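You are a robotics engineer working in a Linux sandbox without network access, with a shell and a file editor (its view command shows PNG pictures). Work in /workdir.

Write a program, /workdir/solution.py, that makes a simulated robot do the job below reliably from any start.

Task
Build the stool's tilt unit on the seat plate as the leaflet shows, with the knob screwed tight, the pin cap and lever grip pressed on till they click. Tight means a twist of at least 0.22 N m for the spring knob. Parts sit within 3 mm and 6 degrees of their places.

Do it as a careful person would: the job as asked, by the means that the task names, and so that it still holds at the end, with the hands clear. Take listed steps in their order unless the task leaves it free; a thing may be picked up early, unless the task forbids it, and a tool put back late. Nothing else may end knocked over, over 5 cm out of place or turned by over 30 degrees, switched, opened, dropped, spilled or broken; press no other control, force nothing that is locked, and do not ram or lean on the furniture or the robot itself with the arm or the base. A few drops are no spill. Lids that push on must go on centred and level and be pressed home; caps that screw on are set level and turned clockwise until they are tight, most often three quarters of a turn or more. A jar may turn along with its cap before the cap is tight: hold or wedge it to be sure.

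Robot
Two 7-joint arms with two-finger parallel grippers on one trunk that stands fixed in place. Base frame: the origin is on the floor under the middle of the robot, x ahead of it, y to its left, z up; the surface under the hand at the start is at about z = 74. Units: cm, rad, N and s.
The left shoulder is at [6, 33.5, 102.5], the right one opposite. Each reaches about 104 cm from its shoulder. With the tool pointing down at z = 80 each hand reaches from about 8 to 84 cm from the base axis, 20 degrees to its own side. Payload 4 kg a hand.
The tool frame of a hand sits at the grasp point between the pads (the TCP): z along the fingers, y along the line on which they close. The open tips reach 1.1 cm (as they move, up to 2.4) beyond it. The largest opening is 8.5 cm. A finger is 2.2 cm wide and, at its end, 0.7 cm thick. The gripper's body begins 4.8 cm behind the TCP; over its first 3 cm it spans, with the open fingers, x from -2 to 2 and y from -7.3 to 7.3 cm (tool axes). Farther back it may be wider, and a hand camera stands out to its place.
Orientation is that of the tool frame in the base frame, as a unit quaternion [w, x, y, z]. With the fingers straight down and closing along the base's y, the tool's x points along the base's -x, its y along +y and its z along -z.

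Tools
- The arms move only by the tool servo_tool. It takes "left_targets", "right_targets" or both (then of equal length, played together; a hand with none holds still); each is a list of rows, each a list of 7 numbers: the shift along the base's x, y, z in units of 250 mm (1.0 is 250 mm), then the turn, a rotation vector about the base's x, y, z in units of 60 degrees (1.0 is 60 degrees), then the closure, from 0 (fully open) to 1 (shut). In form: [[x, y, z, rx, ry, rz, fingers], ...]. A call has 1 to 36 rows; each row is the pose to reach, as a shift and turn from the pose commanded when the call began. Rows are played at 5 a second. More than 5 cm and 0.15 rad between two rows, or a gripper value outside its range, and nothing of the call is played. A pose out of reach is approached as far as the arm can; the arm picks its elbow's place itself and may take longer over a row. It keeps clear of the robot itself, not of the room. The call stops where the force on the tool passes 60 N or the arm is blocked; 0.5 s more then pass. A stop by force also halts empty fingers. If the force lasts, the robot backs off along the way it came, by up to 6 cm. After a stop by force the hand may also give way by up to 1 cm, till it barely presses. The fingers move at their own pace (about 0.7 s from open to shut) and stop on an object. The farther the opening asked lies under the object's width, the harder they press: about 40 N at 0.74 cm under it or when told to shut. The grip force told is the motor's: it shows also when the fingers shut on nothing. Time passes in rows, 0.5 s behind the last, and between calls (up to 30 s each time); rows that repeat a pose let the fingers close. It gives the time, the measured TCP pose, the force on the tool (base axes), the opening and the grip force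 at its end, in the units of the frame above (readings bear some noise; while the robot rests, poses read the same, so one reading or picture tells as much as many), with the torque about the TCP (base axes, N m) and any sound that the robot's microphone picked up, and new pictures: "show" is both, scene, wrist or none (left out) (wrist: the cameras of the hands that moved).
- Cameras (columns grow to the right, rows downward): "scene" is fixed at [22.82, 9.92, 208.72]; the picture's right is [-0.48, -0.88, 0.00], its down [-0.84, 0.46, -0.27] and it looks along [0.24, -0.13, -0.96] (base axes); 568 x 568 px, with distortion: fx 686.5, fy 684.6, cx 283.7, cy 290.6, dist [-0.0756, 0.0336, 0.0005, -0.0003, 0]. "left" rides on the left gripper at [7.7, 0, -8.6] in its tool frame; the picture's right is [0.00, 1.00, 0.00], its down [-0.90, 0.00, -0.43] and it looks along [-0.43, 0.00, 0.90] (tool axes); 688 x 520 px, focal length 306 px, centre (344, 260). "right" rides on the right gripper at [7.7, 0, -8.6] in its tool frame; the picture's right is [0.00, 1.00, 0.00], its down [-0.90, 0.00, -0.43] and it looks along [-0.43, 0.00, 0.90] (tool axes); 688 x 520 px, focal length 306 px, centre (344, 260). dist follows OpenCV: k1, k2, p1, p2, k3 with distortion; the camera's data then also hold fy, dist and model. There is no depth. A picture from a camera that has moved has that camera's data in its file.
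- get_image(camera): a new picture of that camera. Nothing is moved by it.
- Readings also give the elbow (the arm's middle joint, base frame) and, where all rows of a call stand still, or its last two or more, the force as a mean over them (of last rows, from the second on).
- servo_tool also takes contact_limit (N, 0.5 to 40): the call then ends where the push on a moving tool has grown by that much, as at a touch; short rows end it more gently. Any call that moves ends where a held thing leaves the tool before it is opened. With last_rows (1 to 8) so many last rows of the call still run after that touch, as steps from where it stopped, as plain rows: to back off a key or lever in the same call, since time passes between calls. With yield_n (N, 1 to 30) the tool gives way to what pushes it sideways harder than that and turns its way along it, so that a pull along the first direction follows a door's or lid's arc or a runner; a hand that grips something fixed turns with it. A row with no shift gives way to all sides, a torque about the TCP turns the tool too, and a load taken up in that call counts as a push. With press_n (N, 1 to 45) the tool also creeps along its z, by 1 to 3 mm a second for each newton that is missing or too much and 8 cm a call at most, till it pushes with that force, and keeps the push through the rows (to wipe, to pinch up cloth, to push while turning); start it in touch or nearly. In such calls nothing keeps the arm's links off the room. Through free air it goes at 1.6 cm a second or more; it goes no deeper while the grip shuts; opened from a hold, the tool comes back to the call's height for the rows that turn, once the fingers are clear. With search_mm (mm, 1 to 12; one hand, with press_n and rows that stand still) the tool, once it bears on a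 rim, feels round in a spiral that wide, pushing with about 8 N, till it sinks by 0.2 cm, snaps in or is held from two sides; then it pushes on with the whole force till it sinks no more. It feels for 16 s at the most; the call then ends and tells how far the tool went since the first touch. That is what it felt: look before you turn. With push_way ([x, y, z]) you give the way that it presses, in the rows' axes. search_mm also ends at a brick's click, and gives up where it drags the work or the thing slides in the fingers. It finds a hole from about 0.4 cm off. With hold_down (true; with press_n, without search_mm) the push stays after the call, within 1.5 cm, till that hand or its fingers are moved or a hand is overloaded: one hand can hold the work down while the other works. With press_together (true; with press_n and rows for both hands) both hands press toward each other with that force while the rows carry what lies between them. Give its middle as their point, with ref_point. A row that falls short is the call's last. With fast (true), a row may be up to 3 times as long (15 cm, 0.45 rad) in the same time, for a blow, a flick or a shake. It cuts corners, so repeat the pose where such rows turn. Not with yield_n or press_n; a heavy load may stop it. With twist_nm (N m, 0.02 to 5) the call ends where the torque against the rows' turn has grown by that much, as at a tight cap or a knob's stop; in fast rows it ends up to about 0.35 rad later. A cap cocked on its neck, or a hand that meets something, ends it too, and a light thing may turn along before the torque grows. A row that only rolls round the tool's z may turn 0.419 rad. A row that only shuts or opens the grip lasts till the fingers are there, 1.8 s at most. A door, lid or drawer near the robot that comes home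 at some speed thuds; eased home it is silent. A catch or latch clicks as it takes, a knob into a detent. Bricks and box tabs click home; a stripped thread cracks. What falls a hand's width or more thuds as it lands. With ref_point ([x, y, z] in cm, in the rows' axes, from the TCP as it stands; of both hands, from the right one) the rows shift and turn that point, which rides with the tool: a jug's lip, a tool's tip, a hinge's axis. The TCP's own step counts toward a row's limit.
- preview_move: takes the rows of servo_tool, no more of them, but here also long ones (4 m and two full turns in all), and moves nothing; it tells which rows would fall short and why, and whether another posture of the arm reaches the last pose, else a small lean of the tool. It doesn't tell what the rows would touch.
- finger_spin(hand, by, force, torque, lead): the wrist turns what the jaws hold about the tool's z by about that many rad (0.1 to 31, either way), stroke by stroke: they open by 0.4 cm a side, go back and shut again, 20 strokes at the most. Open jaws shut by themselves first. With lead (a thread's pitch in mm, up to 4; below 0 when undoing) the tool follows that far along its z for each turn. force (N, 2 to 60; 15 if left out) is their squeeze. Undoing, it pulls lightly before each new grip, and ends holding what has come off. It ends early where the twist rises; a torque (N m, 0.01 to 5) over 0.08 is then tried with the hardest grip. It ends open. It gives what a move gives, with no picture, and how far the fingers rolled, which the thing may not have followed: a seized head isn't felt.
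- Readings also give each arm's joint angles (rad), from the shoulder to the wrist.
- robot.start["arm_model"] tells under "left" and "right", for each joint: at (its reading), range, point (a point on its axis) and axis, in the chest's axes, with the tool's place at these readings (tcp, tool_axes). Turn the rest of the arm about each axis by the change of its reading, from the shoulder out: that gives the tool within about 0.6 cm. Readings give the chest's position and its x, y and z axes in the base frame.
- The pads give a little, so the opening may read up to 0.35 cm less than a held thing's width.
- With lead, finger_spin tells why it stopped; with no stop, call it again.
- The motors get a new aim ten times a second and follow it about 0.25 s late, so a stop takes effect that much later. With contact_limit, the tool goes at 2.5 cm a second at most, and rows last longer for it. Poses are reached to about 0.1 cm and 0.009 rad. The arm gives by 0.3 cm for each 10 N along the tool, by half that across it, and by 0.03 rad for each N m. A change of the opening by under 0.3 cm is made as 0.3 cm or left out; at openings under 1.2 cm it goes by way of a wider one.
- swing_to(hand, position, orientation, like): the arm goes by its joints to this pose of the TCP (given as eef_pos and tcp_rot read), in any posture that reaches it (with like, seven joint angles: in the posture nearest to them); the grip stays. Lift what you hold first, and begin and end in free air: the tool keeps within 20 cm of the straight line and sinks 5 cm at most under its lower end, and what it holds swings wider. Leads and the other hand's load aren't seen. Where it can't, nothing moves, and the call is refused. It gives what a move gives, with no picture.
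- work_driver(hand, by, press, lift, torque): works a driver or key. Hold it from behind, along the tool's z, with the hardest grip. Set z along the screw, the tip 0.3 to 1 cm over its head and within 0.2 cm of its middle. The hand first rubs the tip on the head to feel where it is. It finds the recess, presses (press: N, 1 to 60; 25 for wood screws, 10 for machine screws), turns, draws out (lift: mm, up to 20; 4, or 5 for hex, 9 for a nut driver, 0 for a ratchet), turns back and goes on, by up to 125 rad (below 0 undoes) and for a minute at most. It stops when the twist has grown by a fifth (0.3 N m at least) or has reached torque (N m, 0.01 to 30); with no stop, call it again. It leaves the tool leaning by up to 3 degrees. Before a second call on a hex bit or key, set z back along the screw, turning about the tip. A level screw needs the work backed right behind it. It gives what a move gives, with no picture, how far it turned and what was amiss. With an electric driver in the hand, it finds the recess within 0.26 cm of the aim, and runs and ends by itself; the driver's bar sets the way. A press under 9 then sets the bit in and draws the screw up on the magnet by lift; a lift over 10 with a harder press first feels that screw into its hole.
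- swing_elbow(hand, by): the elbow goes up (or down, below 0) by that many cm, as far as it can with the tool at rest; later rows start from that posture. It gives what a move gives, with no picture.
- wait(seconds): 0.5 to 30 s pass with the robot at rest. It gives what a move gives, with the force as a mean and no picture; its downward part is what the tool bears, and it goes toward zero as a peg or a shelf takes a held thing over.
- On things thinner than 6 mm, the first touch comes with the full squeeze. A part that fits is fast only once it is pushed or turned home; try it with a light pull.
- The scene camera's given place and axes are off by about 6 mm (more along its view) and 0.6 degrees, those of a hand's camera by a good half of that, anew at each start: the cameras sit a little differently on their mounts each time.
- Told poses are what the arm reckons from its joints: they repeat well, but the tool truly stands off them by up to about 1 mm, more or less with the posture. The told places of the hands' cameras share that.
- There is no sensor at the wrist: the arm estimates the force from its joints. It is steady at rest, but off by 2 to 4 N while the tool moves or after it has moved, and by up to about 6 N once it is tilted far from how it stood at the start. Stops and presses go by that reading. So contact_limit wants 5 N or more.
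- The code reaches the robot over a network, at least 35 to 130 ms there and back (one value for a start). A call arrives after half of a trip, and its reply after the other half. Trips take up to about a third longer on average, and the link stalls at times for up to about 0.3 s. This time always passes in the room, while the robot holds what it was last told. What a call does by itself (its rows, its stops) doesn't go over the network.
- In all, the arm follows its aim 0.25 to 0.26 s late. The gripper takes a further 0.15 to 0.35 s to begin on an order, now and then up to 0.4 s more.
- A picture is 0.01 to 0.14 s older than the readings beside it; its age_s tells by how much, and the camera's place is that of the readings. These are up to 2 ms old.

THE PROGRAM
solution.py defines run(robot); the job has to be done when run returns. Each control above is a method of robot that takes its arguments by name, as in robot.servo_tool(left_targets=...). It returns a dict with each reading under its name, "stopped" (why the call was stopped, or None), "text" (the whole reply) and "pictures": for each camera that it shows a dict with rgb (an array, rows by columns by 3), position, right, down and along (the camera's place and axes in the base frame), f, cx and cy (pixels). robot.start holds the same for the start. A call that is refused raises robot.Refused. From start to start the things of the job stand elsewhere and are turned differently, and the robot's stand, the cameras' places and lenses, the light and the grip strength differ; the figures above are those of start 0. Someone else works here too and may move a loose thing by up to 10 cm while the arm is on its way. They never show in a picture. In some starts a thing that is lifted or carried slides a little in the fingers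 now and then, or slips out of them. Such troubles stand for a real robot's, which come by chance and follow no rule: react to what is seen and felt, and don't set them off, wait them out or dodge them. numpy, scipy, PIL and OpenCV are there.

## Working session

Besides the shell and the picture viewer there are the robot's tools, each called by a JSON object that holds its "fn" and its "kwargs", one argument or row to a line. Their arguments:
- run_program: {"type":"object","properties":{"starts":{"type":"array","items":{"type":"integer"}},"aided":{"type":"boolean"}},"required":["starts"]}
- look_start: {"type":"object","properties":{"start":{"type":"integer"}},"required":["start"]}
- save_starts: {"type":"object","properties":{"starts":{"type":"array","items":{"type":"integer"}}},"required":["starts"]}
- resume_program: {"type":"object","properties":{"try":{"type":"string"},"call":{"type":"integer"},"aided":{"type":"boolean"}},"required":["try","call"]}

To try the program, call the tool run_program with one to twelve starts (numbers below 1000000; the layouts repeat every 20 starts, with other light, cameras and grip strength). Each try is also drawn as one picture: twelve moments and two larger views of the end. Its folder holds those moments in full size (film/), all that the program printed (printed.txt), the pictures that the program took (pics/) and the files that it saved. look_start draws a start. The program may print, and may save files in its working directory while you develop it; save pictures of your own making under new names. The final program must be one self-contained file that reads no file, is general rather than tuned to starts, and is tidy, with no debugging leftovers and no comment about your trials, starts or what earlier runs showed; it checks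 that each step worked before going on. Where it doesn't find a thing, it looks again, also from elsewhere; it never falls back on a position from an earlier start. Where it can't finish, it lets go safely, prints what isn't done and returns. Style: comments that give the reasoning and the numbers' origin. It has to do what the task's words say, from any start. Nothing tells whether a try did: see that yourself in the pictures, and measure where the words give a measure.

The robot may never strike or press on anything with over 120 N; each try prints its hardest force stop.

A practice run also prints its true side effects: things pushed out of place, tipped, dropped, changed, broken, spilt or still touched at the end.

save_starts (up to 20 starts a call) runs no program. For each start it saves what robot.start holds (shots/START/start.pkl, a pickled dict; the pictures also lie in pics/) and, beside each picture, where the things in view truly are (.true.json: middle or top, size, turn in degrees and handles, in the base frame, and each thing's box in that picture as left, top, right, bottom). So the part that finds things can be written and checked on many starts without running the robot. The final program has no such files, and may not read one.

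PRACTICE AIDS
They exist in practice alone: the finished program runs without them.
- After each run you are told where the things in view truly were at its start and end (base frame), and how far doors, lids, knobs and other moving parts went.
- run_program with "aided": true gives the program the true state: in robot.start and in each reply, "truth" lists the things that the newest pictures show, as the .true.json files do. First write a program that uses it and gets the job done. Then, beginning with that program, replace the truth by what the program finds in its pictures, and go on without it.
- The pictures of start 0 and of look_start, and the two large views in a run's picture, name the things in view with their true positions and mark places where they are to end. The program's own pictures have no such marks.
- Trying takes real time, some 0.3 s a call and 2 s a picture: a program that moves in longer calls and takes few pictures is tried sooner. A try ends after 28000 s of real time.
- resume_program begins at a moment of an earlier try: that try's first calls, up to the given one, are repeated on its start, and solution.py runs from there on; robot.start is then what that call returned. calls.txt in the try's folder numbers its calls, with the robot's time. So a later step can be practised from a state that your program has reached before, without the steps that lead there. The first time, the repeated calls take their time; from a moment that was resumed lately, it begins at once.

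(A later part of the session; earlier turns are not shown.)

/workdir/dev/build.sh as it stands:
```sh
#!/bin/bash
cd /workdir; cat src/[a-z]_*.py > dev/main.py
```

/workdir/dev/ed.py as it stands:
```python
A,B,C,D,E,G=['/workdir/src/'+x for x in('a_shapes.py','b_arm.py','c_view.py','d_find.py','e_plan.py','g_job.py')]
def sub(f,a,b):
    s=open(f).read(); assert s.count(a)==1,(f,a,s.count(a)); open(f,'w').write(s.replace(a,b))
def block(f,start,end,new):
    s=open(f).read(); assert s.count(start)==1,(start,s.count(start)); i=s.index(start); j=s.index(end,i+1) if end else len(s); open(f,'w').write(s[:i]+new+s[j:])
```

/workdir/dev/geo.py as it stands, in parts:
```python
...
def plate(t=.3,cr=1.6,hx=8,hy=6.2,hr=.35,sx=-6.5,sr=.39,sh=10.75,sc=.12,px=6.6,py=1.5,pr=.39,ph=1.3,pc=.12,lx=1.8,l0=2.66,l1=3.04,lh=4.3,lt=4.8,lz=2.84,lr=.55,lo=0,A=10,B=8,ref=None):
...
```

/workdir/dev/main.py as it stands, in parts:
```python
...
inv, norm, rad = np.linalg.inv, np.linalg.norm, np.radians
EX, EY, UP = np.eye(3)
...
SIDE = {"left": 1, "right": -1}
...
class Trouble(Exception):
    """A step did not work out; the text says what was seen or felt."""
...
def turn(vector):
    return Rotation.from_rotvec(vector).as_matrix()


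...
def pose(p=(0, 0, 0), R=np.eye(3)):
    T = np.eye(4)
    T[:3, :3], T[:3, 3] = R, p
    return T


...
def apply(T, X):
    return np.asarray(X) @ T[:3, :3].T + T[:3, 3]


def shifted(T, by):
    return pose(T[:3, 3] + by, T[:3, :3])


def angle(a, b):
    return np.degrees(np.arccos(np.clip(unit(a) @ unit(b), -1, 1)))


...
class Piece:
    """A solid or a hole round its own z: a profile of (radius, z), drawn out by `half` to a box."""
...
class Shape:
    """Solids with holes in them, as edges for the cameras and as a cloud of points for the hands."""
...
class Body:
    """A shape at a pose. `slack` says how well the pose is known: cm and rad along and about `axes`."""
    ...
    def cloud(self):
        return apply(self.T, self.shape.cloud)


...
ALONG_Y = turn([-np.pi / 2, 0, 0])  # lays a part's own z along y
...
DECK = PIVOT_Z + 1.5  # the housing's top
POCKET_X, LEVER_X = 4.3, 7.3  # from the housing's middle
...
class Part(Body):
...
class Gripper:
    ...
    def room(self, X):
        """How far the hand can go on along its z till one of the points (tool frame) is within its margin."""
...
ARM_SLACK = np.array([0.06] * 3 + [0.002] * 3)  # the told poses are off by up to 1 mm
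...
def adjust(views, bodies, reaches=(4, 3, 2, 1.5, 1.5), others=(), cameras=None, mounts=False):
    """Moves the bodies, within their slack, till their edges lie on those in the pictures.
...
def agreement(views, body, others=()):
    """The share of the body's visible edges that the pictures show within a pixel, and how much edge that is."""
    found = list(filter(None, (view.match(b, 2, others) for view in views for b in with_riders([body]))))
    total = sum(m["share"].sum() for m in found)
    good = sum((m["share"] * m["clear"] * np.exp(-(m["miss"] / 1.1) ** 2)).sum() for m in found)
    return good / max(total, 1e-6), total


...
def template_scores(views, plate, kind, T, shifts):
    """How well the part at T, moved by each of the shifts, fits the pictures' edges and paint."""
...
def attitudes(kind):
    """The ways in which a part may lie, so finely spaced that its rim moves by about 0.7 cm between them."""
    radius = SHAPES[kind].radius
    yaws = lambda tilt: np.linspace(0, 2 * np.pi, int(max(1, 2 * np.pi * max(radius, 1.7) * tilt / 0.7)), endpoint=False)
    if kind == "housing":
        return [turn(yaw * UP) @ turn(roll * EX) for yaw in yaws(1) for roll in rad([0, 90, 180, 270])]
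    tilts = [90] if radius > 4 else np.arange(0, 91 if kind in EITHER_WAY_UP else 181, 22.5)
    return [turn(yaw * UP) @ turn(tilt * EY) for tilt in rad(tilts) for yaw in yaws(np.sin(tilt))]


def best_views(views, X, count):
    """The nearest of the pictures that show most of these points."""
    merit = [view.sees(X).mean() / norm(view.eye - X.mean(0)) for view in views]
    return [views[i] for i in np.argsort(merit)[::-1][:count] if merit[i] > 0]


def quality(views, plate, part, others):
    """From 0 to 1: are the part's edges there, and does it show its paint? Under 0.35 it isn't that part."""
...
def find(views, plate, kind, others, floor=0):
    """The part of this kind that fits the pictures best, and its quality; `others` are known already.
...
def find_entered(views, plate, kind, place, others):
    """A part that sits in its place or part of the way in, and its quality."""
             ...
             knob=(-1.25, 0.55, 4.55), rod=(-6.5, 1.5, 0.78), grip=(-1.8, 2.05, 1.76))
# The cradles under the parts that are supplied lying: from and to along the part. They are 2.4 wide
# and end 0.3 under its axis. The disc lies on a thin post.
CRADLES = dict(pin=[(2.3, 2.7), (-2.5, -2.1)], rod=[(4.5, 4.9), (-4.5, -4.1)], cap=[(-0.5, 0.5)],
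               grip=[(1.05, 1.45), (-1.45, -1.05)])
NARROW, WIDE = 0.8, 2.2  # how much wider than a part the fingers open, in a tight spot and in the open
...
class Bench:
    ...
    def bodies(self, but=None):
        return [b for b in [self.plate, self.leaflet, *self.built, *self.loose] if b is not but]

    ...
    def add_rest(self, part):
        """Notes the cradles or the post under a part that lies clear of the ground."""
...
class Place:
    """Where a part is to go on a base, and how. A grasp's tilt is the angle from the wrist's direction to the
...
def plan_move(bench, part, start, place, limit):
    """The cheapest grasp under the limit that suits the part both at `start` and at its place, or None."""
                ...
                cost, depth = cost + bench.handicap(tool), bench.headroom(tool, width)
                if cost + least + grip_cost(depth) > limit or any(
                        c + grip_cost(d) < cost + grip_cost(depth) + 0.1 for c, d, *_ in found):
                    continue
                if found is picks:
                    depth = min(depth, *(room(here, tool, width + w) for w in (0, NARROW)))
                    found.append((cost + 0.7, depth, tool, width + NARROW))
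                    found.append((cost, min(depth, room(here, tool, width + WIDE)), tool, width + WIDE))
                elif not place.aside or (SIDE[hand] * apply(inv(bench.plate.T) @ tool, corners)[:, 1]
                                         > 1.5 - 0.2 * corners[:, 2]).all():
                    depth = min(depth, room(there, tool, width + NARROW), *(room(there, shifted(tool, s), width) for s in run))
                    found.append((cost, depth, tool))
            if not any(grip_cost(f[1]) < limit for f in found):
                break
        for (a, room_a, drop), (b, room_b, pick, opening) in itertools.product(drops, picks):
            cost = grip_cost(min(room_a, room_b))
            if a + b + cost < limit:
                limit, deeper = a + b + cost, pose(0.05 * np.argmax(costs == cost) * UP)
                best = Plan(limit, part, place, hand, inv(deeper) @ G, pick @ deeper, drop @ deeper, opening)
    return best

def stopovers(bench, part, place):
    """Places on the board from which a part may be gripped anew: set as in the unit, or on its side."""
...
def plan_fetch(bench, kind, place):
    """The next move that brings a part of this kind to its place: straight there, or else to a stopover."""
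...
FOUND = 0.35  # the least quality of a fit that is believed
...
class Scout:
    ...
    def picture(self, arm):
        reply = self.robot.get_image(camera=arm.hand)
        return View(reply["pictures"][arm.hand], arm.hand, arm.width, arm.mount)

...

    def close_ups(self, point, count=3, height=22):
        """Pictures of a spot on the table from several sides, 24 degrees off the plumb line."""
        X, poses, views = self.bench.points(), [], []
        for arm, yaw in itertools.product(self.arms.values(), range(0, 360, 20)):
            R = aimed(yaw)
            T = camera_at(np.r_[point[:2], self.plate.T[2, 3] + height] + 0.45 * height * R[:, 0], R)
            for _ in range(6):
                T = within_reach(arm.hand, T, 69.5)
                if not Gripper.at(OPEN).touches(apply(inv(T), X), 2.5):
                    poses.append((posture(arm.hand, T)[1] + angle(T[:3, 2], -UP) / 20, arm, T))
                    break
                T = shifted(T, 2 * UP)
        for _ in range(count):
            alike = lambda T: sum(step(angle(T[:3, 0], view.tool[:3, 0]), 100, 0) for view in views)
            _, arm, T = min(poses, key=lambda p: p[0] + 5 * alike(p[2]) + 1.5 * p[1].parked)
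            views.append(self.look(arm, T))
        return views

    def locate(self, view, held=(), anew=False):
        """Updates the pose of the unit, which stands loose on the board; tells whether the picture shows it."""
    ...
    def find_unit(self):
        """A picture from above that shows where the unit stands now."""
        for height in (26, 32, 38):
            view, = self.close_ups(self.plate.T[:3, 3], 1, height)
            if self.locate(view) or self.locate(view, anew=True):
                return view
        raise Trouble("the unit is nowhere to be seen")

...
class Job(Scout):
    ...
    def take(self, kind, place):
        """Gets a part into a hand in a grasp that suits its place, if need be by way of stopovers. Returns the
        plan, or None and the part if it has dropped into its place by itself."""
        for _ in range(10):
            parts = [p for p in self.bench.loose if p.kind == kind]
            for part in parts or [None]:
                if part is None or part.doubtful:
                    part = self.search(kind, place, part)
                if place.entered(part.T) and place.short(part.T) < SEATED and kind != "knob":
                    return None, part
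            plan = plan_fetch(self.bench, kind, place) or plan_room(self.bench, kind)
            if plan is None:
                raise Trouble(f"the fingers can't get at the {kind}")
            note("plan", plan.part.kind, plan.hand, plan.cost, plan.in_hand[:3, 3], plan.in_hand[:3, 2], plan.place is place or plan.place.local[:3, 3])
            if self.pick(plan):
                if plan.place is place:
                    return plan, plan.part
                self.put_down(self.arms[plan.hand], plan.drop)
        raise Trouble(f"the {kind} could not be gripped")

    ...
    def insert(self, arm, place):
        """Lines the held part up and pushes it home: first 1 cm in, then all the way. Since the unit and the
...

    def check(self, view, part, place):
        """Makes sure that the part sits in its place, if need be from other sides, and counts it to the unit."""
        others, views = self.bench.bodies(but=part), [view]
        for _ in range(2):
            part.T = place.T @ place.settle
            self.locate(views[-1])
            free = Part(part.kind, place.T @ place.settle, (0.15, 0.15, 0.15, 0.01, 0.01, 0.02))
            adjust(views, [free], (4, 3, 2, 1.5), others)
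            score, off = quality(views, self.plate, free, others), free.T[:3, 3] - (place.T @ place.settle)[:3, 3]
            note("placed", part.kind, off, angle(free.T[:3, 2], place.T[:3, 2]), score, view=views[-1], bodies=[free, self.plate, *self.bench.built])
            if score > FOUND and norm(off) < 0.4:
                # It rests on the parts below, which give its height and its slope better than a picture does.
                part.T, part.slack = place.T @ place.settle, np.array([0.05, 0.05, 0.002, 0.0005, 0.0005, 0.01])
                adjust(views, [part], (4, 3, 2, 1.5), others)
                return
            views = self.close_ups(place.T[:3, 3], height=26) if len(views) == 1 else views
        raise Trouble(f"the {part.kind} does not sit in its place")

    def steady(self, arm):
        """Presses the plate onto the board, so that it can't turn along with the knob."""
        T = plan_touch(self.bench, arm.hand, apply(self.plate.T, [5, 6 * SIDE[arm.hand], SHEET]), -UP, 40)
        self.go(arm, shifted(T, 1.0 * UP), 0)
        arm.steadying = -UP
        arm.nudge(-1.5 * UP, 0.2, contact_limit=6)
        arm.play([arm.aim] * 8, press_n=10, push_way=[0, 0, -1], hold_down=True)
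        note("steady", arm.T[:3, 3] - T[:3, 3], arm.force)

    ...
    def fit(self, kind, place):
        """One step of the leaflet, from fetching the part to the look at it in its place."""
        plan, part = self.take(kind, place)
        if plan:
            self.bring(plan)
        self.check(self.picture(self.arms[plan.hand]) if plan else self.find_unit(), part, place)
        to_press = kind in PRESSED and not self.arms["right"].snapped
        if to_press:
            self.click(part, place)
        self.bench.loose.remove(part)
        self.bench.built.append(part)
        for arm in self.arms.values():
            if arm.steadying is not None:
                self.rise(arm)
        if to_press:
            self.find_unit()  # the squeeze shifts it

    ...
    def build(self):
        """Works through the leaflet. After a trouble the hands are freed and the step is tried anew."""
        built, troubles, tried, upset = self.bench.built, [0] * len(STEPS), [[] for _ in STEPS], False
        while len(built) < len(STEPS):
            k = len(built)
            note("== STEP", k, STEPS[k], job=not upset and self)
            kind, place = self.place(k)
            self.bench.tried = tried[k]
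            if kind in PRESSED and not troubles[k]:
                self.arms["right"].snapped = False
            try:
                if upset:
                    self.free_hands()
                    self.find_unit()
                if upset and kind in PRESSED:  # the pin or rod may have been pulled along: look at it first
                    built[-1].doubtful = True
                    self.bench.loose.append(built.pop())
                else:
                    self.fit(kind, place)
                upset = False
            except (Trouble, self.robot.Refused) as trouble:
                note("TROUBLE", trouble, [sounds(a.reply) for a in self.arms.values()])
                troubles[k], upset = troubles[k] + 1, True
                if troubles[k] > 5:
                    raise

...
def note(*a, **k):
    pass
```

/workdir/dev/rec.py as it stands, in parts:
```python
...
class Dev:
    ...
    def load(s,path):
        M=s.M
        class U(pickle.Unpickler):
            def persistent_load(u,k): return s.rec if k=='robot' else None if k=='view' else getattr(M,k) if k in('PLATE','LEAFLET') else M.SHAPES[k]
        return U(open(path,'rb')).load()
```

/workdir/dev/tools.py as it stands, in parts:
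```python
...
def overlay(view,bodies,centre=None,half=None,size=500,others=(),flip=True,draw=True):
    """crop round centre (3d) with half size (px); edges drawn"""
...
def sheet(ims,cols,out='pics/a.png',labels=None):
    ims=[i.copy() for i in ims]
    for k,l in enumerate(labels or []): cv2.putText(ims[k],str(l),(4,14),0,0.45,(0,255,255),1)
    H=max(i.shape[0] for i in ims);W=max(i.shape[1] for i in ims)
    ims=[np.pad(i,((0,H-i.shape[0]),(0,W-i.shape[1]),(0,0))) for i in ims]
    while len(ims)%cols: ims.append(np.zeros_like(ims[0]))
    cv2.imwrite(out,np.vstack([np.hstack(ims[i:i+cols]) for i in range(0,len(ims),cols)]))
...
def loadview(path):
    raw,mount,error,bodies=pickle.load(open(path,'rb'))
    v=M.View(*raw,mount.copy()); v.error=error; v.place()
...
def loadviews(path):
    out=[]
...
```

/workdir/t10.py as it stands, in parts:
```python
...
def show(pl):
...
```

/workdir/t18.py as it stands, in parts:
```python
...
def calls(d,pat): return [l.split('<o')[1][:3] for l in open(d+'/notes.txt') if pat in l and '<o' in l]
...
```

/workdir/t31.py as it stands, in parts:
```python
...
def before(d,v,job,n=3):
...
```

View /workdir/pics/a.png

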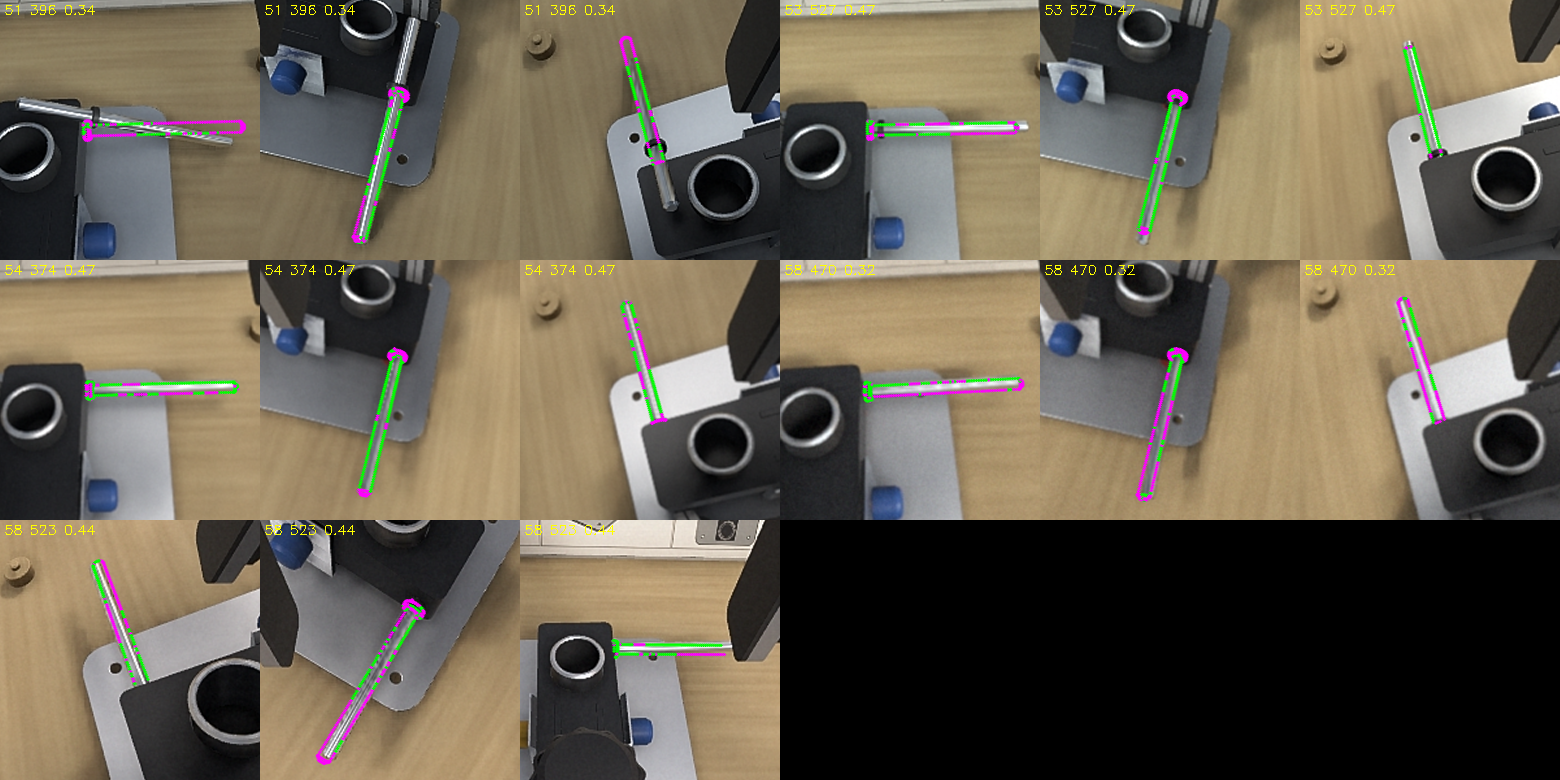

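```bash
cd /workdir; cat > t32.py <<'EOF'
from t31 import *
ims=[];lab=[]
for st,c in ((42,419),(44,371),(47,449),(51,396),(53,527),(54,374),(58,470),(58,523)):
    d=glob.glob(f'runs/02[67]_start{st}')[0]; job=load(glob.glob(d+'/state*_step0.pkl')[0])
    v,b=loadview(f'{d}/v{c}.pkl'); pl=b[1]; pl.home=job.plate.home; views=before(d,v,job)
    pl.riders=b[2:]; pl.slack=np.array([0.3, 0.3, 1e-4, 1e-4, 1e-4, 0.03])
    adjust(views,[pl],(4,3,2,1.5),cameras=ARM_SLACK)
    hs=[x for x in b if getattr(x,'kind','')=='housing'][0]
    T=hs.T@pose([LEVER_X,-5.4,0],ALONG_Y)@pose(0.09*EY,turn(rad(1)*EX))
    print(st,c)
    res=[]
    for sh in (0,0.4,0.8):
        free=Part('rod',T@pose(-sh*UP),(0.15,0.15,0.15,0.02,0.02,0.02)); adjust(views,[free],(4,3,2,1.5),b[1:])
        s=quality(views,pl,free,b[1:]); res.append((s,free))
    s,free=max(res,key=lambda r:r[0])
    print('  ',(free.T-T)[:3,3],'%.1f'%angle(free.T[:3,2],T[:3,2]),'%.2f'%s,'agree',np.round([agreement([w],free,b[1:])[0] for w in views],2),'qual',np.round([quality([w],pl,free,b[1:]) for w in views],2),'templ',np.round([template_scores([w],pl,'rod',free.T,np.zeros((1,3)))[0] for w in views],2))
    for dz in (-2.1,1.9):
        q=Part('rod',shifted(T,dz*UP),(0.15,0.15,0.15,0.02,0.02,0.02)); adjust(views,[q],(4,3,2,1.5),[x for x in b[1:]])
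        print('     off',dz,'%.2f'%quality(views,pl,q,b[1:]),np.round([quality([w],pl,q,b[1:]) for w in views],2),end='')
    print()
EOF
python t32.py
```

```text
42 419
   [ 0.069 -0.03   0.017] 0.1 0.47 agree [0.47 0.53 0.71] qual [0.39 0.42 0.63] templ [0.27 0.2  0.28]
     off -2.1 0.29 [0.1  0.45 0.22]     off 1.9 0.18 [0.06 0.17 0.32]
44 371
   [ 0.105 -0.114 -0.021] 0.7 0.52 agree [0.66 0.56 0.64] qual [0.54 0.38 0.55] templ [0.32 0.19 0.22]
     off -2.1 0.37 [0.15 0.43 0.51]     off 1.9 0.16 [0.06 0.12 0.3 ]
47 449
   [ 0.07  -0.005 -0.017] 0.3 0.51 agree [0.49 0.53 0.83] qual [0.4  0.45 0.76] templ [0.26 0.19 0.25]
     off -2.1 0.30 [0.11 0.35 0.39]     off 1.9 0.16 [0.05 0.15 0.34]
51 396
   [-0.059 -0.333  0.033] 1.5 0.35 agree [0.34 0.5  0.4 ] qual [0.24 0.43 0.35] templ [0.08 0.42 0.16]
     off -2.1 0.40 [0.28 0.39 0.58]     off 1.9 0.33 [0.14 0.42 0.31]
53 527
   [ 0.053 -0.519 -0.001] 0.7 0.54 agree [0.51 0.63 0.71] qual [0.42 0.52 0.63] templ [0.3  0.23 0.22]
     off -2.1 0.39 [0.22 0.41 0.55]     off 1.9 0.13 [0.07 0.13 0.2 ]
54 374
   [ 0.12  -0.104 -0.129] 0.8 0.48 agree [0.61 0.55 0.49] qual [0.52 0.44 0.41] templ [0.23 0.21 0.28]
     off -2.1 0.27 [0.22 0.22 0.39]     off 1.9 0.16 [0.06 0.11 0.31]
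58 470
   [ 0.028 -0.085  0.087] 0.8 0.32 agree [0.5  0.24 0.46] qual [0.4  0.1  0.41] templ [0.21 0.11 0.16]
     off -2.1 0.26 [0.22 0.13 0.32]     off 1.9 0.17 [0.09 0.13 0.28]
58 523
   [ 0.065 -0.092  0.029] 1.0 0.42 agree [0.45 0.36 0.7 ] qual [0.37 0.32 0.64] templ [0.11 0.1  0.14]
     off -2.1 0.38 [0.4  0.48 0.11]     off 1.9 0.07 [0.16 0.06 0.  ]
```

```bash
cd /workdir; cat > /tmp/e.py <<'EOF'
import sys; sys.path.insert(0,'dev')
from ed import *
sub(D,'tilts = [90] if radius > 4 else','tilts = [78, 90, 102] if radius > 4 else')
sub(G,'def close_ups(self, point, count=3, height=22):','def close_ups(self, point, count=3, height=22, yaws=range(0, 360, 20)):')
sub(G,'itertools.product(self.arms.values(), range(0, 360, 20)):','itertools.product(self.arms.values(), yaws):')
block(G,'    def check(self','    def steady(self','''    def check(self, part, place, arm):
        """Makes sure that the part sits in its place: from where the hand stands, else from other sides."""
        others, T = self.bench.bodies(but=part), place.T @ place.settle
        if part.kind == "rod":  # seen along its length, it would look the same above or below its hole
            looks = [lambda h=h: self.close_ups(T[:3, 3], 2, h, (-20, 0, 20, 160, 180, 200)) for h in (20, 26)]
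        else:
            looks = [lambda: [self.picture(arm) if arm else self.find_unit()], lambda: self.close_ups(T[:3, 3], height=26)]
        for look in looks:
            views = look()
            self.locate(views[-1])
            adjust(views, [self.plate], (3, 2, 1.5), [part, *others], cameras=ARM_SLACK)
            T = place.T @ place.settle
            free = Part(part.kind, T, (0.15, 0.15, 0.15, 0.015, 0.015, 0.02))
            adjust(views, [free], (4, 3, 2, 1.5), others)
            score, off = quality(views, self.plate, free, others), free.T[:3, 3] - T[:3, 3]
            note("placed", part.kind, off, angle(free.T[:3, 2], T[:3, 2]), score, view=views[-1], views=views if len(views) > 1 else None, bodies=[free, self.plate, *self.bench.built])
            if score > FOUND and norm(off) < 0.4:
                # It rests on the parts below, which give its height and its slope better than a picture does.
                part.T, part.slack = T, np.array([0.05, 0.05, 0.002, 0.0005, 0.0005, 0.01])
                adjust(views, [part], (4, 3, 2, 1.5), others)
                return
        raise Trouble(f"the {part.kind} does not sit in its place")

''')
sub(G,'self.check(self.picture(self.arms[plan.hand]) if plan else self.find_unit(), part, place)','self.check(part, place, plan and self.arms[plan.hand])')
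EOF
python /tmp/e.py; dev/build.sh
cat > t33.py <<'EOF'
from t31 import *
import time
ims=[];lab=[]
for st,c in ((51,396),(53,527),(54,374),(58,470)):
    d=glob.glob(f'runs/02[67]_start{st}')[0]; job=load(glob.glob(d+'/state*_step0.pkl')[0])
    v,b=loadview(f'{d}/v{c}.pkl'); pl=b[1]; pl.home=job.plate.home; views=before(d,v,job)
    hs=[x for x in b if getattr(x,'kind','')=='housing'][0]; others=b[1:]+[job.bench.leaflet]
    place=Place(hs, pose([LEVER_X, -5.4, 0], ALONG_Y), 4.2, EY)
    t0=time.time()
    for name,(p,s) in (('0',find(views,pl,'rod',others)),('deck',find(views,pl,'rod',others,DECK)),('in',find_entered(views,pl,'rod',place,others))):
        print(st,name,'%.2f'%s,p and apply(inv(pl.T),p.T[:3,3]),p and p.T[:3,2])
        if p and st==51: ims+=[overlay(w,[p],size=260,half=100,others=b[1:]) for w in views]; lab+=[name]*3
    print(time.time()-t0)
sheet(ims,6,labels=lab)
EOF
python t33.py
```

```text
51 0 0.24 [ 7.925 -4.576  1.913] [0.234 0.972 0.028]
51 deck 0.36 [ 6.6   -1.014  4.751] [ 0.028 -0.999 -0.019]
51 in 0.35 [ 6.745 -5.445  2.901] [-0.01  1.    0.03]
6.053724527359009
53 0 0.27 [ 6.805 -9.32   2.727] [ 0.003  0.991 -0.131]
53 deck 0.29 [-15.002  -7.2     5.326] [-0.024 -1.    -0.   ]
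53 in 0.55 [ 6.845 -6.089  2.807] [-0.002  1.    -0.   ]
5.524785041809082
54 0 0.28 [ 6.998 -7.608  1.664] [-0.019  1.     0.02 ]
54 deck 0.26 [-1.864 -3.209  3.382] [ 0.999 -0.003  0.038]
54 in 0.44 [ 6.904 -5.468  2.778] [-0.01   1.     0.023]
5.240401983261108
58 0 0.36 [ 7.084 -8.606  1.522] [-0.056  0.998  0.006]
58 deck 0.15 [-0.299 -3.523  5.438] [ 0.979 -0.203  0.003]
58 in 0.29 [ 6.87  -5.298  2.886] [-0.032  0.999  0.004]
5.3816237449646
```

```bash
cd /workdir; cat > /tmp/e.py <<'EOF'
import sys; sys.path.insert(0,'dev')
from ed import *
sub(D,'tilts = [78, 90, 102] if radius > 4 else','tilts = [90] if radius > 4 else')
sub(G,'built[-1].doubtful = True','built[-1].doubtful = False')
sub(G,'''        others, T = self.bench.bodies(but=part), place.T @ place.settle
''','''        others, T, part.doubtful = self.bench.bodies(but=part), place.T @ place.settle, True
''')
EOF
python /tmp/e.py; dev/build.sh; export OMP_NUM_THREADS=1 OPENBLAS_NUM_THREADS=1
cat > t34.py <<'EOF'
import sys,glob,time; sys.path.insert(0,'dev')
from t10 import *
for d in sorted(glob.glob('runs/02[67]_start*')):
    if d[-2:] not in sys.argv[1:]: continue
    for k in (3,5,11):
        f=glob.glob(f'{d}/state*_step{k}.pkl')
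        if not f: continue
        j=load(f[0]); b=j.bench; b.tried=[]; b.fixed=b.fixed[:1]
        for p in b.loose: b.add_rest(p)
        kind,place=j.place(k); t0=time.time(); pl=plan_fetch(b,kind,place)
        print(d[-2:],kind,'%.0fs'%(time.time()-t0),pl and show(pl),pl and pl.in_hand[:3,3],'' if not pl or pl.place is place else f'via {pl.place.local[:3,3].round(1)} {pl.place.local[:3,2].round(1)}')
EOF
python t34.py 46 47 56 42 > /tmp/a.txt & python t34.py 44 54 49 58; wait; cat /tmp/a.txt
```

```text
44 housing 0s cost 1.1 left  tilt 10 x -4.12 depth 0.84 +2.2 lean 10/10 strain 0.0/0.0 [-4.119  0.     1.216] 
44 cap 5s cost 1.5 right tilt -90 x 0.00 depth 0.20 +2.2 lean 0/0 strain 0.0/0.0 [0.15  0.    2.215] via [-16.    4.    0.9] [-0.  1. -0.]
44 rod 0s cost 0.7 right tilt -100 x 0.58 depth 1.18 +2.2 lean 10/10 strain 0.0/0.0 [-1.885  0.     1.672] 
49 housing 0s cost 1.1 left  tilt 10 x -4.12 depth 0.84 +2.2 lean 10/10 strain 0.0/0.0 [-4.119  0.     1.216] 
49 cap 12s cost 1.5 right tilt 90 x 0.00 depth 0.20 +2.2 lean 0/0 strain 0.0/0.0 [-0.15   0.     2.215] via [-16.   13.    0.9] [ 0.  1. -0.]
49 rod 0s cost 0.7 right tilt -100 x 0.58 depth 1.18 +2.2 lean 10/10 strain 0.0/0.0 [-1.885  0.     1.672] 
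54 housing 0s cost 1.2 left  tilt 0 x 3.47 depth 0.05 +2.2 lean 0/0 strain 0.0/0.0 [3.471 0.    2.01 ] 
54 cap 5s cost 1.5 right tilt -90 x 0.00 depth 0.20 +2.2 lean 0/0 strain 0.0/0.0 [0.15  0.    2.215] via [-16.    3.    0.9] [ 0.  1. -0.]
54 rod 0s cost 0.8 right tilt -100 x 0.58 depth 1.18 +2.2 lean 10/12 strain 0.0/0.0 [-1.885  0.     1.672] 
58 housing 0s cost 1.2 left  tilt 0 x 3.47 depth 0.05 +2.2 lean 1/0 strain 0.0/0.0 [3.471 0.    2.01 ] 
58 cap 5s cost 1.5 right tilt -90 x 0.00 depth 0.20 +2.2 lean 0/0 strain 0.0/0.0 [0.15  0.    2.215] via [-16.   -0.    0.9] [ 0.  1. -0.]
58 rod 0s cost 0.8 right tilt -100 x 0.58 depth 1.18 +2.2 lean 10/12 strain 0.0/0.0 [-1.885  0.     1.672] 
42 housing 0s cost 1.2 left  tilt 0 x -3.47 depth 0.00 +2.2 lean 0/0 strain 0.0/0.0 [-3.471  0.     2.06 ] 
42 cap 26s None None 
42 rod 0s cost 0.8 right tilt -100 x 0.58 depth 1.18 +2.2 lean 10/12 strain 0.0/0.0 [-1.885  0.     1.672] 
46 housing 0s cost 1.7 left  tilt 20 x -4.65 depth 1.74 +2.2 lean 20/20 strain 0.0/0.0 [-4.646  0.     0.322] 
46 cap 5s cost 1.5 right tilt -90 x 0.00 depth 0.20 +2.2 lean 0/0 strain 0.0/0.0 [0.15  0.    2.215] via [-16.    7.    0.9] [-0.2  1.   0. ]
46 rod 0s cost 1.0 right tilt -100 x 0.58 depth 1.18 +2.2 lean 10/18 strain 0.0/0.0 [-1.885  0.     1.672] 
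47 housing 0s cost 1.2 left  tilt 0 x 3.47 depth 0.05 +2.2 lean 0/0 strain 0.0/0.0 [3.471 0.    2.01 ] 
47 cap 5s cost 1.5 right tilt -90 x 0.00 depth 0.20 +2.2 lean 0/0 strain 0.0/0.0 [0.15  0.    2.215] via [-16.   -3.    0.9] [-0.  1. -0.]
47 rod 0s cost 0.8 right tilt -100 x 0.58 depth 1.18 +2.2 lean 10/12 strain 0.0/0.0 [-1.885  0.     1.672] 
56 housing 0s cost 1.2 left  tilt 0 x -3.47 depth 0.00 +2.2 lean 0/0 strain 0.0/0.0 [-3.471  0.     2.06 ] 
56 cap 8s cost 1.5 right tilt 90 x 0.00 depth 0.20 +2.2 lean 0/0 strain 0.0/0.0 [-0.15   0.     2.215] via [-16.   12.    0.9] [ 0.  1. -0.]
56 rod 0s cost 0.7 right tilt -100 x 0.58 depth 1.18 +2.2 lean 10/10 strain 0.0/0.0 [-1.885  0.     1.672] 
```

```bash
cd /workdir; cat > t35.py <<'EOF'
import sys,glob; sys.path.insert(0,'dev')
from tools import *
from main import *
from t18 import calls
data=[]
for d in sorted(glob.glob('runs/02[67]_start*')):
    job=load(glob.glob(d+'/state*_step0.pkl')[0])
    cap=[p for p in job.bench.loose if p.kind=='cap'][0]; c=cap.T[:3,3]
    if c[2]-job.plate.T[2,3]<1.5: continue
    views=best_views(loadviews(sorted(glob.glob(d+'/vs0*.pkl'))[0]),cap.cloud()[::9],4)+[loadview(f'{d}/v{calls(d,"hover cap")[0]}.pkl')[0]]
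    cap=Part('cap',cap.T,(0.1,0.1,0.1,0.001,0.001,0.02)); adjust(views,[cap],(3,2,1.5))
    print(d[-2:],apply(inv(job.plate.home),cap.T[:3,3]),end=' ')
    F=pose(cap.T[:3,3],job.plate.home[:3,:3]); F[2,3]=job.plate.T[2,3]
    data.append((views,cap,F))
def shape(p):
    W,w,a,b,top,low=p
    P=[]
    for s in (1,-1):
        P.append(Piece(0.01,0,low,at=(0,s*(a+b)/2,0),half=(W,(b-a)/2),foot=False))
        for t in (1,-1): P.append(Piece(0.01,low,top,at=(t*(W+w)/2,s*(a+b)/2,0),half=((W-w)/2,(b-a)/2),foot=False))
    return Shape(*P)
def ev(p):
    s=shape(p); return np.mean([agreement(v,Body(s,F),[cap])[0] for v,cap,F in data])
p=np.array([1.2,0.92,0.1,0.5,1.65,1.05]); best=ev(p); print('\n',best)
for st in (0.08,0.04,0.02):
    for k in range(len(p)):
        for s in (1,-1):
            while True:
                q=p.copy(); q[k]+=s*st; e=ev(q) if q[2]>0.02 else 0
                if e>best: best,p=e,q
                else: break
    print(p,best)
for top in np.arange(1.4,1.9,0.05): q=p.copy(); q[4]=top; print('%.2f:%.3f'%(top,ev(q)),end=' ')
views,cap,F=data[3]
sheet([overlay(v,[Body(shape(p),F)],centre=cap.T[:3,3],size=300,half=3*v.f[0]/apply(v.back,cap.T[:3,3])[2],others=[cap]) for v in views],5)
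EOF
python t35.py
```

```text
40 [ -8.592 -25.241   1.899] 42 [ -8.599 -25.259   1.859] 45 [ -8.626 -25.277   1.863] 43 [ -8.618 -25.285   1.913] 44 [ -8.606 -25.251   1.944] 46 [ -8.596 -25.277   1.913] 47 [ -8.61  -25.261   1.952] 48 [ -8.615 -25.26    1.94 ] 49 [ -8.611 -25.253   1.951] 51 [ -8.602 -25.231   2.011] 53 [ -8.61  -25.263   1.939] 54 [ -8.617 -25.243   2.006] 55 [ -8.606 -25.286   1.955] 56 [ -8.593 -25.233   1.97 ] 58 [ -8.619 -25.259   1.955] 
 0.4612885783565231
[1.2  0.92 0.02 0.42 1.73 1.05] 0.4989035739829465
[1.16 0.92 0.02 0.38 1.77 1.05] 0.523965039666447
[1.16 0.92 0.02 0.36 1.79 1.05] 0.525350214765449
1.40:0.468 1.45:0.472 1.50:0.471 1.55:0.477 1.60:0.492 1.65:0.504 1.70:0.516 1.75:0.524 1.80:0.524 1.85:0.517 
```

```bash
cd /workdir; cat > /tmp/e.py <<'EOF'
import sys; sys.path.insert(0,'dev')
from ed import *
sub(E,'cap=[(-0.5, 0.5)]','cap=[(-0.35, 0.35)]')
sub(E,'''# The cradles under the parts that are supplied lying: from and to along the part. They are 2.4 wide
# and end 0.3 under its axis. The disc lies on a thin post.''','''# The cradles under the parts that are supplied lying: from and to along the part. They are 2.4 wide and
# end 0.2 to 0.3 under its axis, so the fingertips only just clear them. The disc lies on a thin post.''')
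EOF
python /tmp/e.py; dev/build.sh; export OMP_NUM_THREADS=1 OPENBLAS_NUM_THREADS=1; sed -i 's/for k in (3,5,11)/for k in (5,)/' t34.py
python t34.py 46 47 56 42 40 45 43 > /tmp/a.txt & python t34.py 44 54 49 58 48 51 53 55; wait; cat /tmp/a.txt; python - <<'EOF'
import sys,glob; sys.path.insert(0,'/workdir/dev')
from tools import *
for d in sorted(glob.glob('/workdir/runs/0[12]*_start*')):
    f=glob.glob(d+'/state*_step0.pkl')
    if f:
        try: j=load(f[0]); print(d[-2:],j.plate.home[:3,3].round(1),round(np.degrees(np.arctan2(j.plate.home[1,0],j.plate.home[0,0]))),end='; ')
        except Exception as e: pass
EOF
```

```text
44 cap 1s cost 2.8 right tilt -110 x -1.13 depth -0.02 +2.2 lean 20/20 strain 0.0/0.0 [-0.987  0.     2.386] 
48 cap 1s cost 2.8 right tilt -110 x -1.13 depth -0.02 +2.2 lean 20/20 strain 0.0/0.0 [-0.987  0.     2.386] 
49 cap 1s cost 2.8 right tilt -110 x -1.13 depth -0.02 +2.2 lean 20/20 strain 0.0/0.0 [-0.987  0.     2.386] 
51 cap 1s cost 2.8 right tilt -110 x -1.13 depth -0.02 +2.2 lean 20/20 strain 0.0/0.0 [-0.987  0.     2.386] 
53 cap 1s cost 2.8 right tilt -110 x -1.13 depth -0.02 +2.2 lean 20/20 strain 0.0/0.0 [-0.987  0.     2.386] 
54 cap 1s cost 2.8 right tilt -110 x -1.13 depth -0.02 +2.2 lean 20/20 strain 0.0/0.0 [-0.987  0.     2.386] 
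55 cap 1s cost 2.8 right tilt -110 x -1.13 depth -0.02 +2.2 lean 20/20 strain 0.0/0.0 [-0.987  0.     2.386] 
58 cap 1s cost 2.8 right tilt -110 x -1.13 depth -0.02 +2.2 lean 20/20 strain 0.0/0.0 [-0.987  0.     2.386] 
40 cap 1s cost 2.8 right tilt -110 x -1.13 depth -0.02 +2.2 lean 20/20 strain 0.0/0.0 [-0.987  0.     2.386] 
42 cap 1s cost 3.8 right tilt -120 x -1.09 depth -0.12 +2.2 lean 30/30 strain 0.0/0.0 [-0.964  0.     2.465] 
45 cap 1s cost 2.8 right tilt -110 x -1.13 depth -0.02 +2.2 lean 20/20 strain 0.0/0.0 [-0.987  0.     2.386] 
43 cap 1s cost 2.8 right tilt -110 x -1.13 depth -0.02 +2.2 lean 20/20 strain 0.0/0.0 [-0.987  0.     2.386] 
46 cap 1s cost 2.8 right tilt -110 x -1.13 depth -0.02 +2.2 lean 20/20 strain 0.0/0.0 [-0.987  0.     2.386] 
47 cap 1s cost 2.8 right tilt -110 x -1.13 depth -0.02 +2.2 lean 20/20 strain 0.0/0.0 [-0.987  0.     2.386] 
56 cap 1s cost 2.8 right tilt -110 x -1.13 depth -0.02 +2.2 lean 20/20 strain 0.0/0.0 [-0.987  0.     2.386] 
40 [68.2 -0.1 75. ] 0; 42 [68.1 -0.1 75. ] 0; 45 [64.7  3.4 75. ] 0; 43 [64.7 -3.7 74.9] 0; 44 [64.7 -3.7 74.9] 0; 46 [68.2 -7.2 74.9] 0; 47 [68.2 -0.1 74.9] 0; 48 [68.1  6.9 74.9] 0; 49 [64.6 -3.7 74.9] 0; 51 [68.1 -0.1 74.9] 0; 53 [64.7  3.4 74.9] 0; 54 [68.1 -0.1 74.9] 0; 55 [68.2  7.  74.9] 0; 56 [64.7 -3.6 74.8] 0; 58 [68.2 -0.1 74.9] 0; 
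```

```bash
cd /workdir; cat > t36.py <<'EOF'
import sys,glob,time; sys.path.insert(0,'dev')
from t10 import *
j=load(glob.glob('runs/026_start42/state*_step5.pkl')[0]); b=j.bench; b.tried=[]; b.fixed=b.fixed[:1]
for p in b.loose: b.add_rest(p); print(p.kind,apply(inv(j.plate.home),p.T[:3,3]),p.T[:3,2])
kind,place=j.place(5); cap=[p for p in b.loose if p.kind=='cap'][0]
for s in list(stopovers(b,cap,place))[:10:2]:
    a=plan_move(b,cap,s.T,place,7); c=plan_move(b,cap,cap.T,s,7)
    print(s.local[:3,3],a and show(a),'|',c and show(c))
print(place.T[:3,:3], place.base.T[:3,:3])
EOF
python t36.py
```

```text
cap [ -8.6   -25.258   1.827] [ 0.027  1.    -0.   ]
spring [  7.68  -28.567   1.993] [-0. -0.  1.]
knob [  6.338 -21.939   1.3  ] [ 0.    -0.001  1.   ]
grip [ -8.609 -15.881   1.778] [-0.002  1.    -0.   ]
disc [ 13.545 -16.028   1.067] [ 0. -0.  1.]
seat [ -1.531 -20.527   0.694] [-0.001 -0.     1.   ]
rod [-14.01  -20.021   1.925] [0.001 1.    0.002]
sleeve [ -1.512 -13.5     1.981] [-0.    -0.001  1.   ]
[-16.     -0.      0.867] None | cost 1.4 right tilt -80 x 0.00 depth 0.14 +2.2 lean 10/10 strain 0.0/0.0
[-16.     18.      0.867] None | cost 1.6 right tilt 90 x 0.00 depth 0.20 +2.2 lean 0/0 strain 0.0/0.0
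[-16.     27.      0.867] None | cost 1.9 right tilt 100 x 0.00 depth 0.09 +2.2 lean 10/12 strain 0.0/0.0
[-16.      9.      0.867] None | cost 1.4 right tilt -80 x 0.00 depth 0.14 +2.2 lean 10/10 strain 0.0/0.0
[-7.    10.     0.867] None | cost 1.4 right tilt -80 x 0.00 depth 0.14 +2.2 lean 10/10 strain 0.0/0.0
[[ 1.    -0.     0.004]
 [-0.004 -0.     1.   ]
 [-0.    -1.    -0.   ]] [[ 1.    -0.     0.004]
 [-0.004 -0.     1.   ]
 [-0.    -1.    -0.   ]]
```

```bash
cd /workdir; cat > /tmp/e.py <<'EOF'
import sys; sys.path.insert(0,'dev')
from ed import *
sub(E,'''                elif not place.aside or (SIDE[hand] * apply(inv(bench.plate.T) @ tool, corners)[:, 1]
                                         > 1.5 - 0.2 * corners[:, 2]).all():
                    depth = min(depth, room(there, tool, width + NARROW), *(room(there, shifted(tool, s), width) for s in run))
                    found.append((cost, depth, tool))
''','''                    continue
                over = 1.5 - 0.2 * corners[:, 2] - SIDE[hand] * apply(inv(bench.plate.T) @ tool, corners)[:, 1]
                over = max(over.max(), 0) * place.aside  # how far it reaches into the other hand's side
                if over < 1:
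                    depth = min(depth, room(there, tool, width + NARROW), *(room(there, shifted(tool, s), width) for s in run))
                    found.append((cost + 3 * over, depth, tool))
''')
sub(G,'''            if plan is None:
                raise''','''            if plan is None:
                part.doubtful = True
                raise''')
EOF
python /tmp/e.py; dev/build.sh; export OMP_NUM_THREADS=1 OPENBLAS_NUM_THREADS=1; python t36.py | tail -8 | cut -c1-200; sed -i 's/for k in (5,)/for k in (4,5,11)/' t34.py; python t34.py 46 42 > /tmp/a.txt & python t34.py 44 48; wait; cat /tmp/a.txt
```

```text
[-16.     27.      0.867] cost 3.1 right tilt -110 x -1.13 depth -0.02 +2.2 lean 20/20 strain 0.0/0.0 | cost 1.9 right tilt 100 x 0.00 depth 0.09 +2.2 lean 10/12 strain 0.0/0.0
[-16.      9.      0.867] cost 4.0 right tilt -110 x -1.13 depth -0.02 +2.2 lean 20/20 strain 2.7/0.0 | cost 1.4 right tilt -80 x 0.00 depth 0.14 +2.2 lean 10/10 strain 0.0/0.0
[-7.    10.     0.867] None | cost 1.4 right tilt -80 x 0.00 depth 0.14 +2.2 lean 10/10 strain 0.0/0.0
[[ 1.    -0.     0.004]
 [-0.004 -0.     1.   ]
 [-0.    -1.    -0.   ]] [[ 1.    -0.     0.004]
 [-0.004 -0.     1.   ]
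 [-0.    -1.    -0.   ]]
44 pin 1s cost 2.4 left  tilt 70 x -1.06 depth 0.36 +2.2 lean 21/20 strain 0.0/0.0 [-4.539  0.     3.318] 
44 cap 1s cost 2.8 right tilt -110 x -1.13 depth -0.02 +2.2 lean 20/20 strain 0.0/0.0 [-0.987  0.     2.386] 
44 rod 0s cost 0.7 right tilt -100 x 0.58 depth 1.18 +2.2 lean 10/10 strain 0.0/0.0 [-1.885  0.     1.672] 
48 pin 1s cost 2.5 left  tilt 70 x -1.06 depth 0.36 +2.2 lean 20/20 strain 0.1/0.0 [-4.539  0.     3.318] 
48 cap 1s cost 2.8 right tilt -110 x -1.13 depth -0.02 +2.2 lean 20/20 strain 0.0/0.0 [-0.987  0.     2.386] 
48 rod 0s cost 1.0 right tilt -100 x 0.58 depth 1.18 +2.2 lean 10/18 strain 0.0/0.0 [-1.885  0.     1.672] 
42 pin 1s cost 2.5 left  tilt 70 x -1.06 depth 0.36 +2.2 lean 21/20 strain 0.1/0.0 [-4.539  0.     3.318] 
42 cap 1s cost 3.1 right tilt -110 x -1.13 depth -0.02 +2.2 lean 20/20 strain 0.0/0.0 [-0.987  0.     2.386] 
42 rod 0s cost 0.8 right tilt -100 x 0.58 depth 1.18 +2.2 lean 10/12 strain 0.0/0.0 [-1.885  0.     1.672] 
46 pin 1s cost 2.5 left  tilt 70 x -1.06 depth 0.36 +2.2 lean 22/20 strain 0.1/0.0 [-4.539  0.     3.318] 
46 cap 1s cost 2.8 right tilt -110 x -1.13 depth -0.02 +2.2 lean 20/20 strain 0.0/0.0 [-0.987  0.     2.386] 
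46 rod 0s cost 1.0 right tilt -100 x 0.58 depth 1.18 +2.2 lean 10/18 strain 0.0/0.0 [-1.885  0.     1.672] 
```

```bash
cd /workdir && ls && wc -l src/*.py && cat solution.py && cat dev/build.sh dev/full.py dev/sum.sh
```

```text
dev
pics
runs
shots
solution.py
src
start0
t1.py
t10.py
t11.py
t12.py
t13.py
t14.py
t15.py
t16.py
t17.py
t18.py
t19.py
t2.py
t20.py
t21.py
t22.py
t23.py
t24.py
t25.py
t26.py
t27.py
t28.py
t29.py
t3.py
t30.py
t31.py
t32.py
t33.py
t34.py
t35.py
t36.py
t4.py
t5.py
t6.py
t7.py
t8.py
t8all.sh
t9.py
tab.py
tab2.py
  271 src/a_shapes.py
  191 src/b_arm.py
  154 src/c_view.py
  271 src/d_find.py
  295 src/e_plan.py
  549 src/g_job.py
 1731 total
import sys; sys.path.insert(0,'/workdir/dev')
import full
def run(robot): full.go(robot)
#!/bin/bash
cd /workdir; cat src/[a-z]_*.py > dev/main.py
import sys,traceback; sys.path.insert(0,'/workdir/dev')
import main as M, rec
from main import *
def go(robot,n0=0,state=None,first=0,last=13):
    d=rec.Dev(M,robot,n0)
    try:
        job=d.load(state) if state else Job(d.rec)
        try:
            if not state: job.take_stock()
            job.build()
            d.note('ALL DONE')
        except (Trouble,robot.Refused) as t:
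            d.note('GAVE UP',t); job.free_hands()
        for arm in job.arms.values(): job.park(arm)
    except Exception: d.note('CRASH',traceback.format_exc()[-900:])
#!/bin/bash
# short summary of runs
for d in "$@"; do echo "#### $d"; grep -E "TROUBLE|GAVE|CRASH|ALL DONE|search|snap|spin.*stopped|lost|Error" $d/notes.txt | sed -E "s/squeeze ([0-9]+) .*(heard: [a-z]+).*/squeeze \1 \2/; s/spin ([-0-9.]+) .*stopped: (.{20}).*/spin \1 \2/" | cut -c1-${W:-200}; done
```

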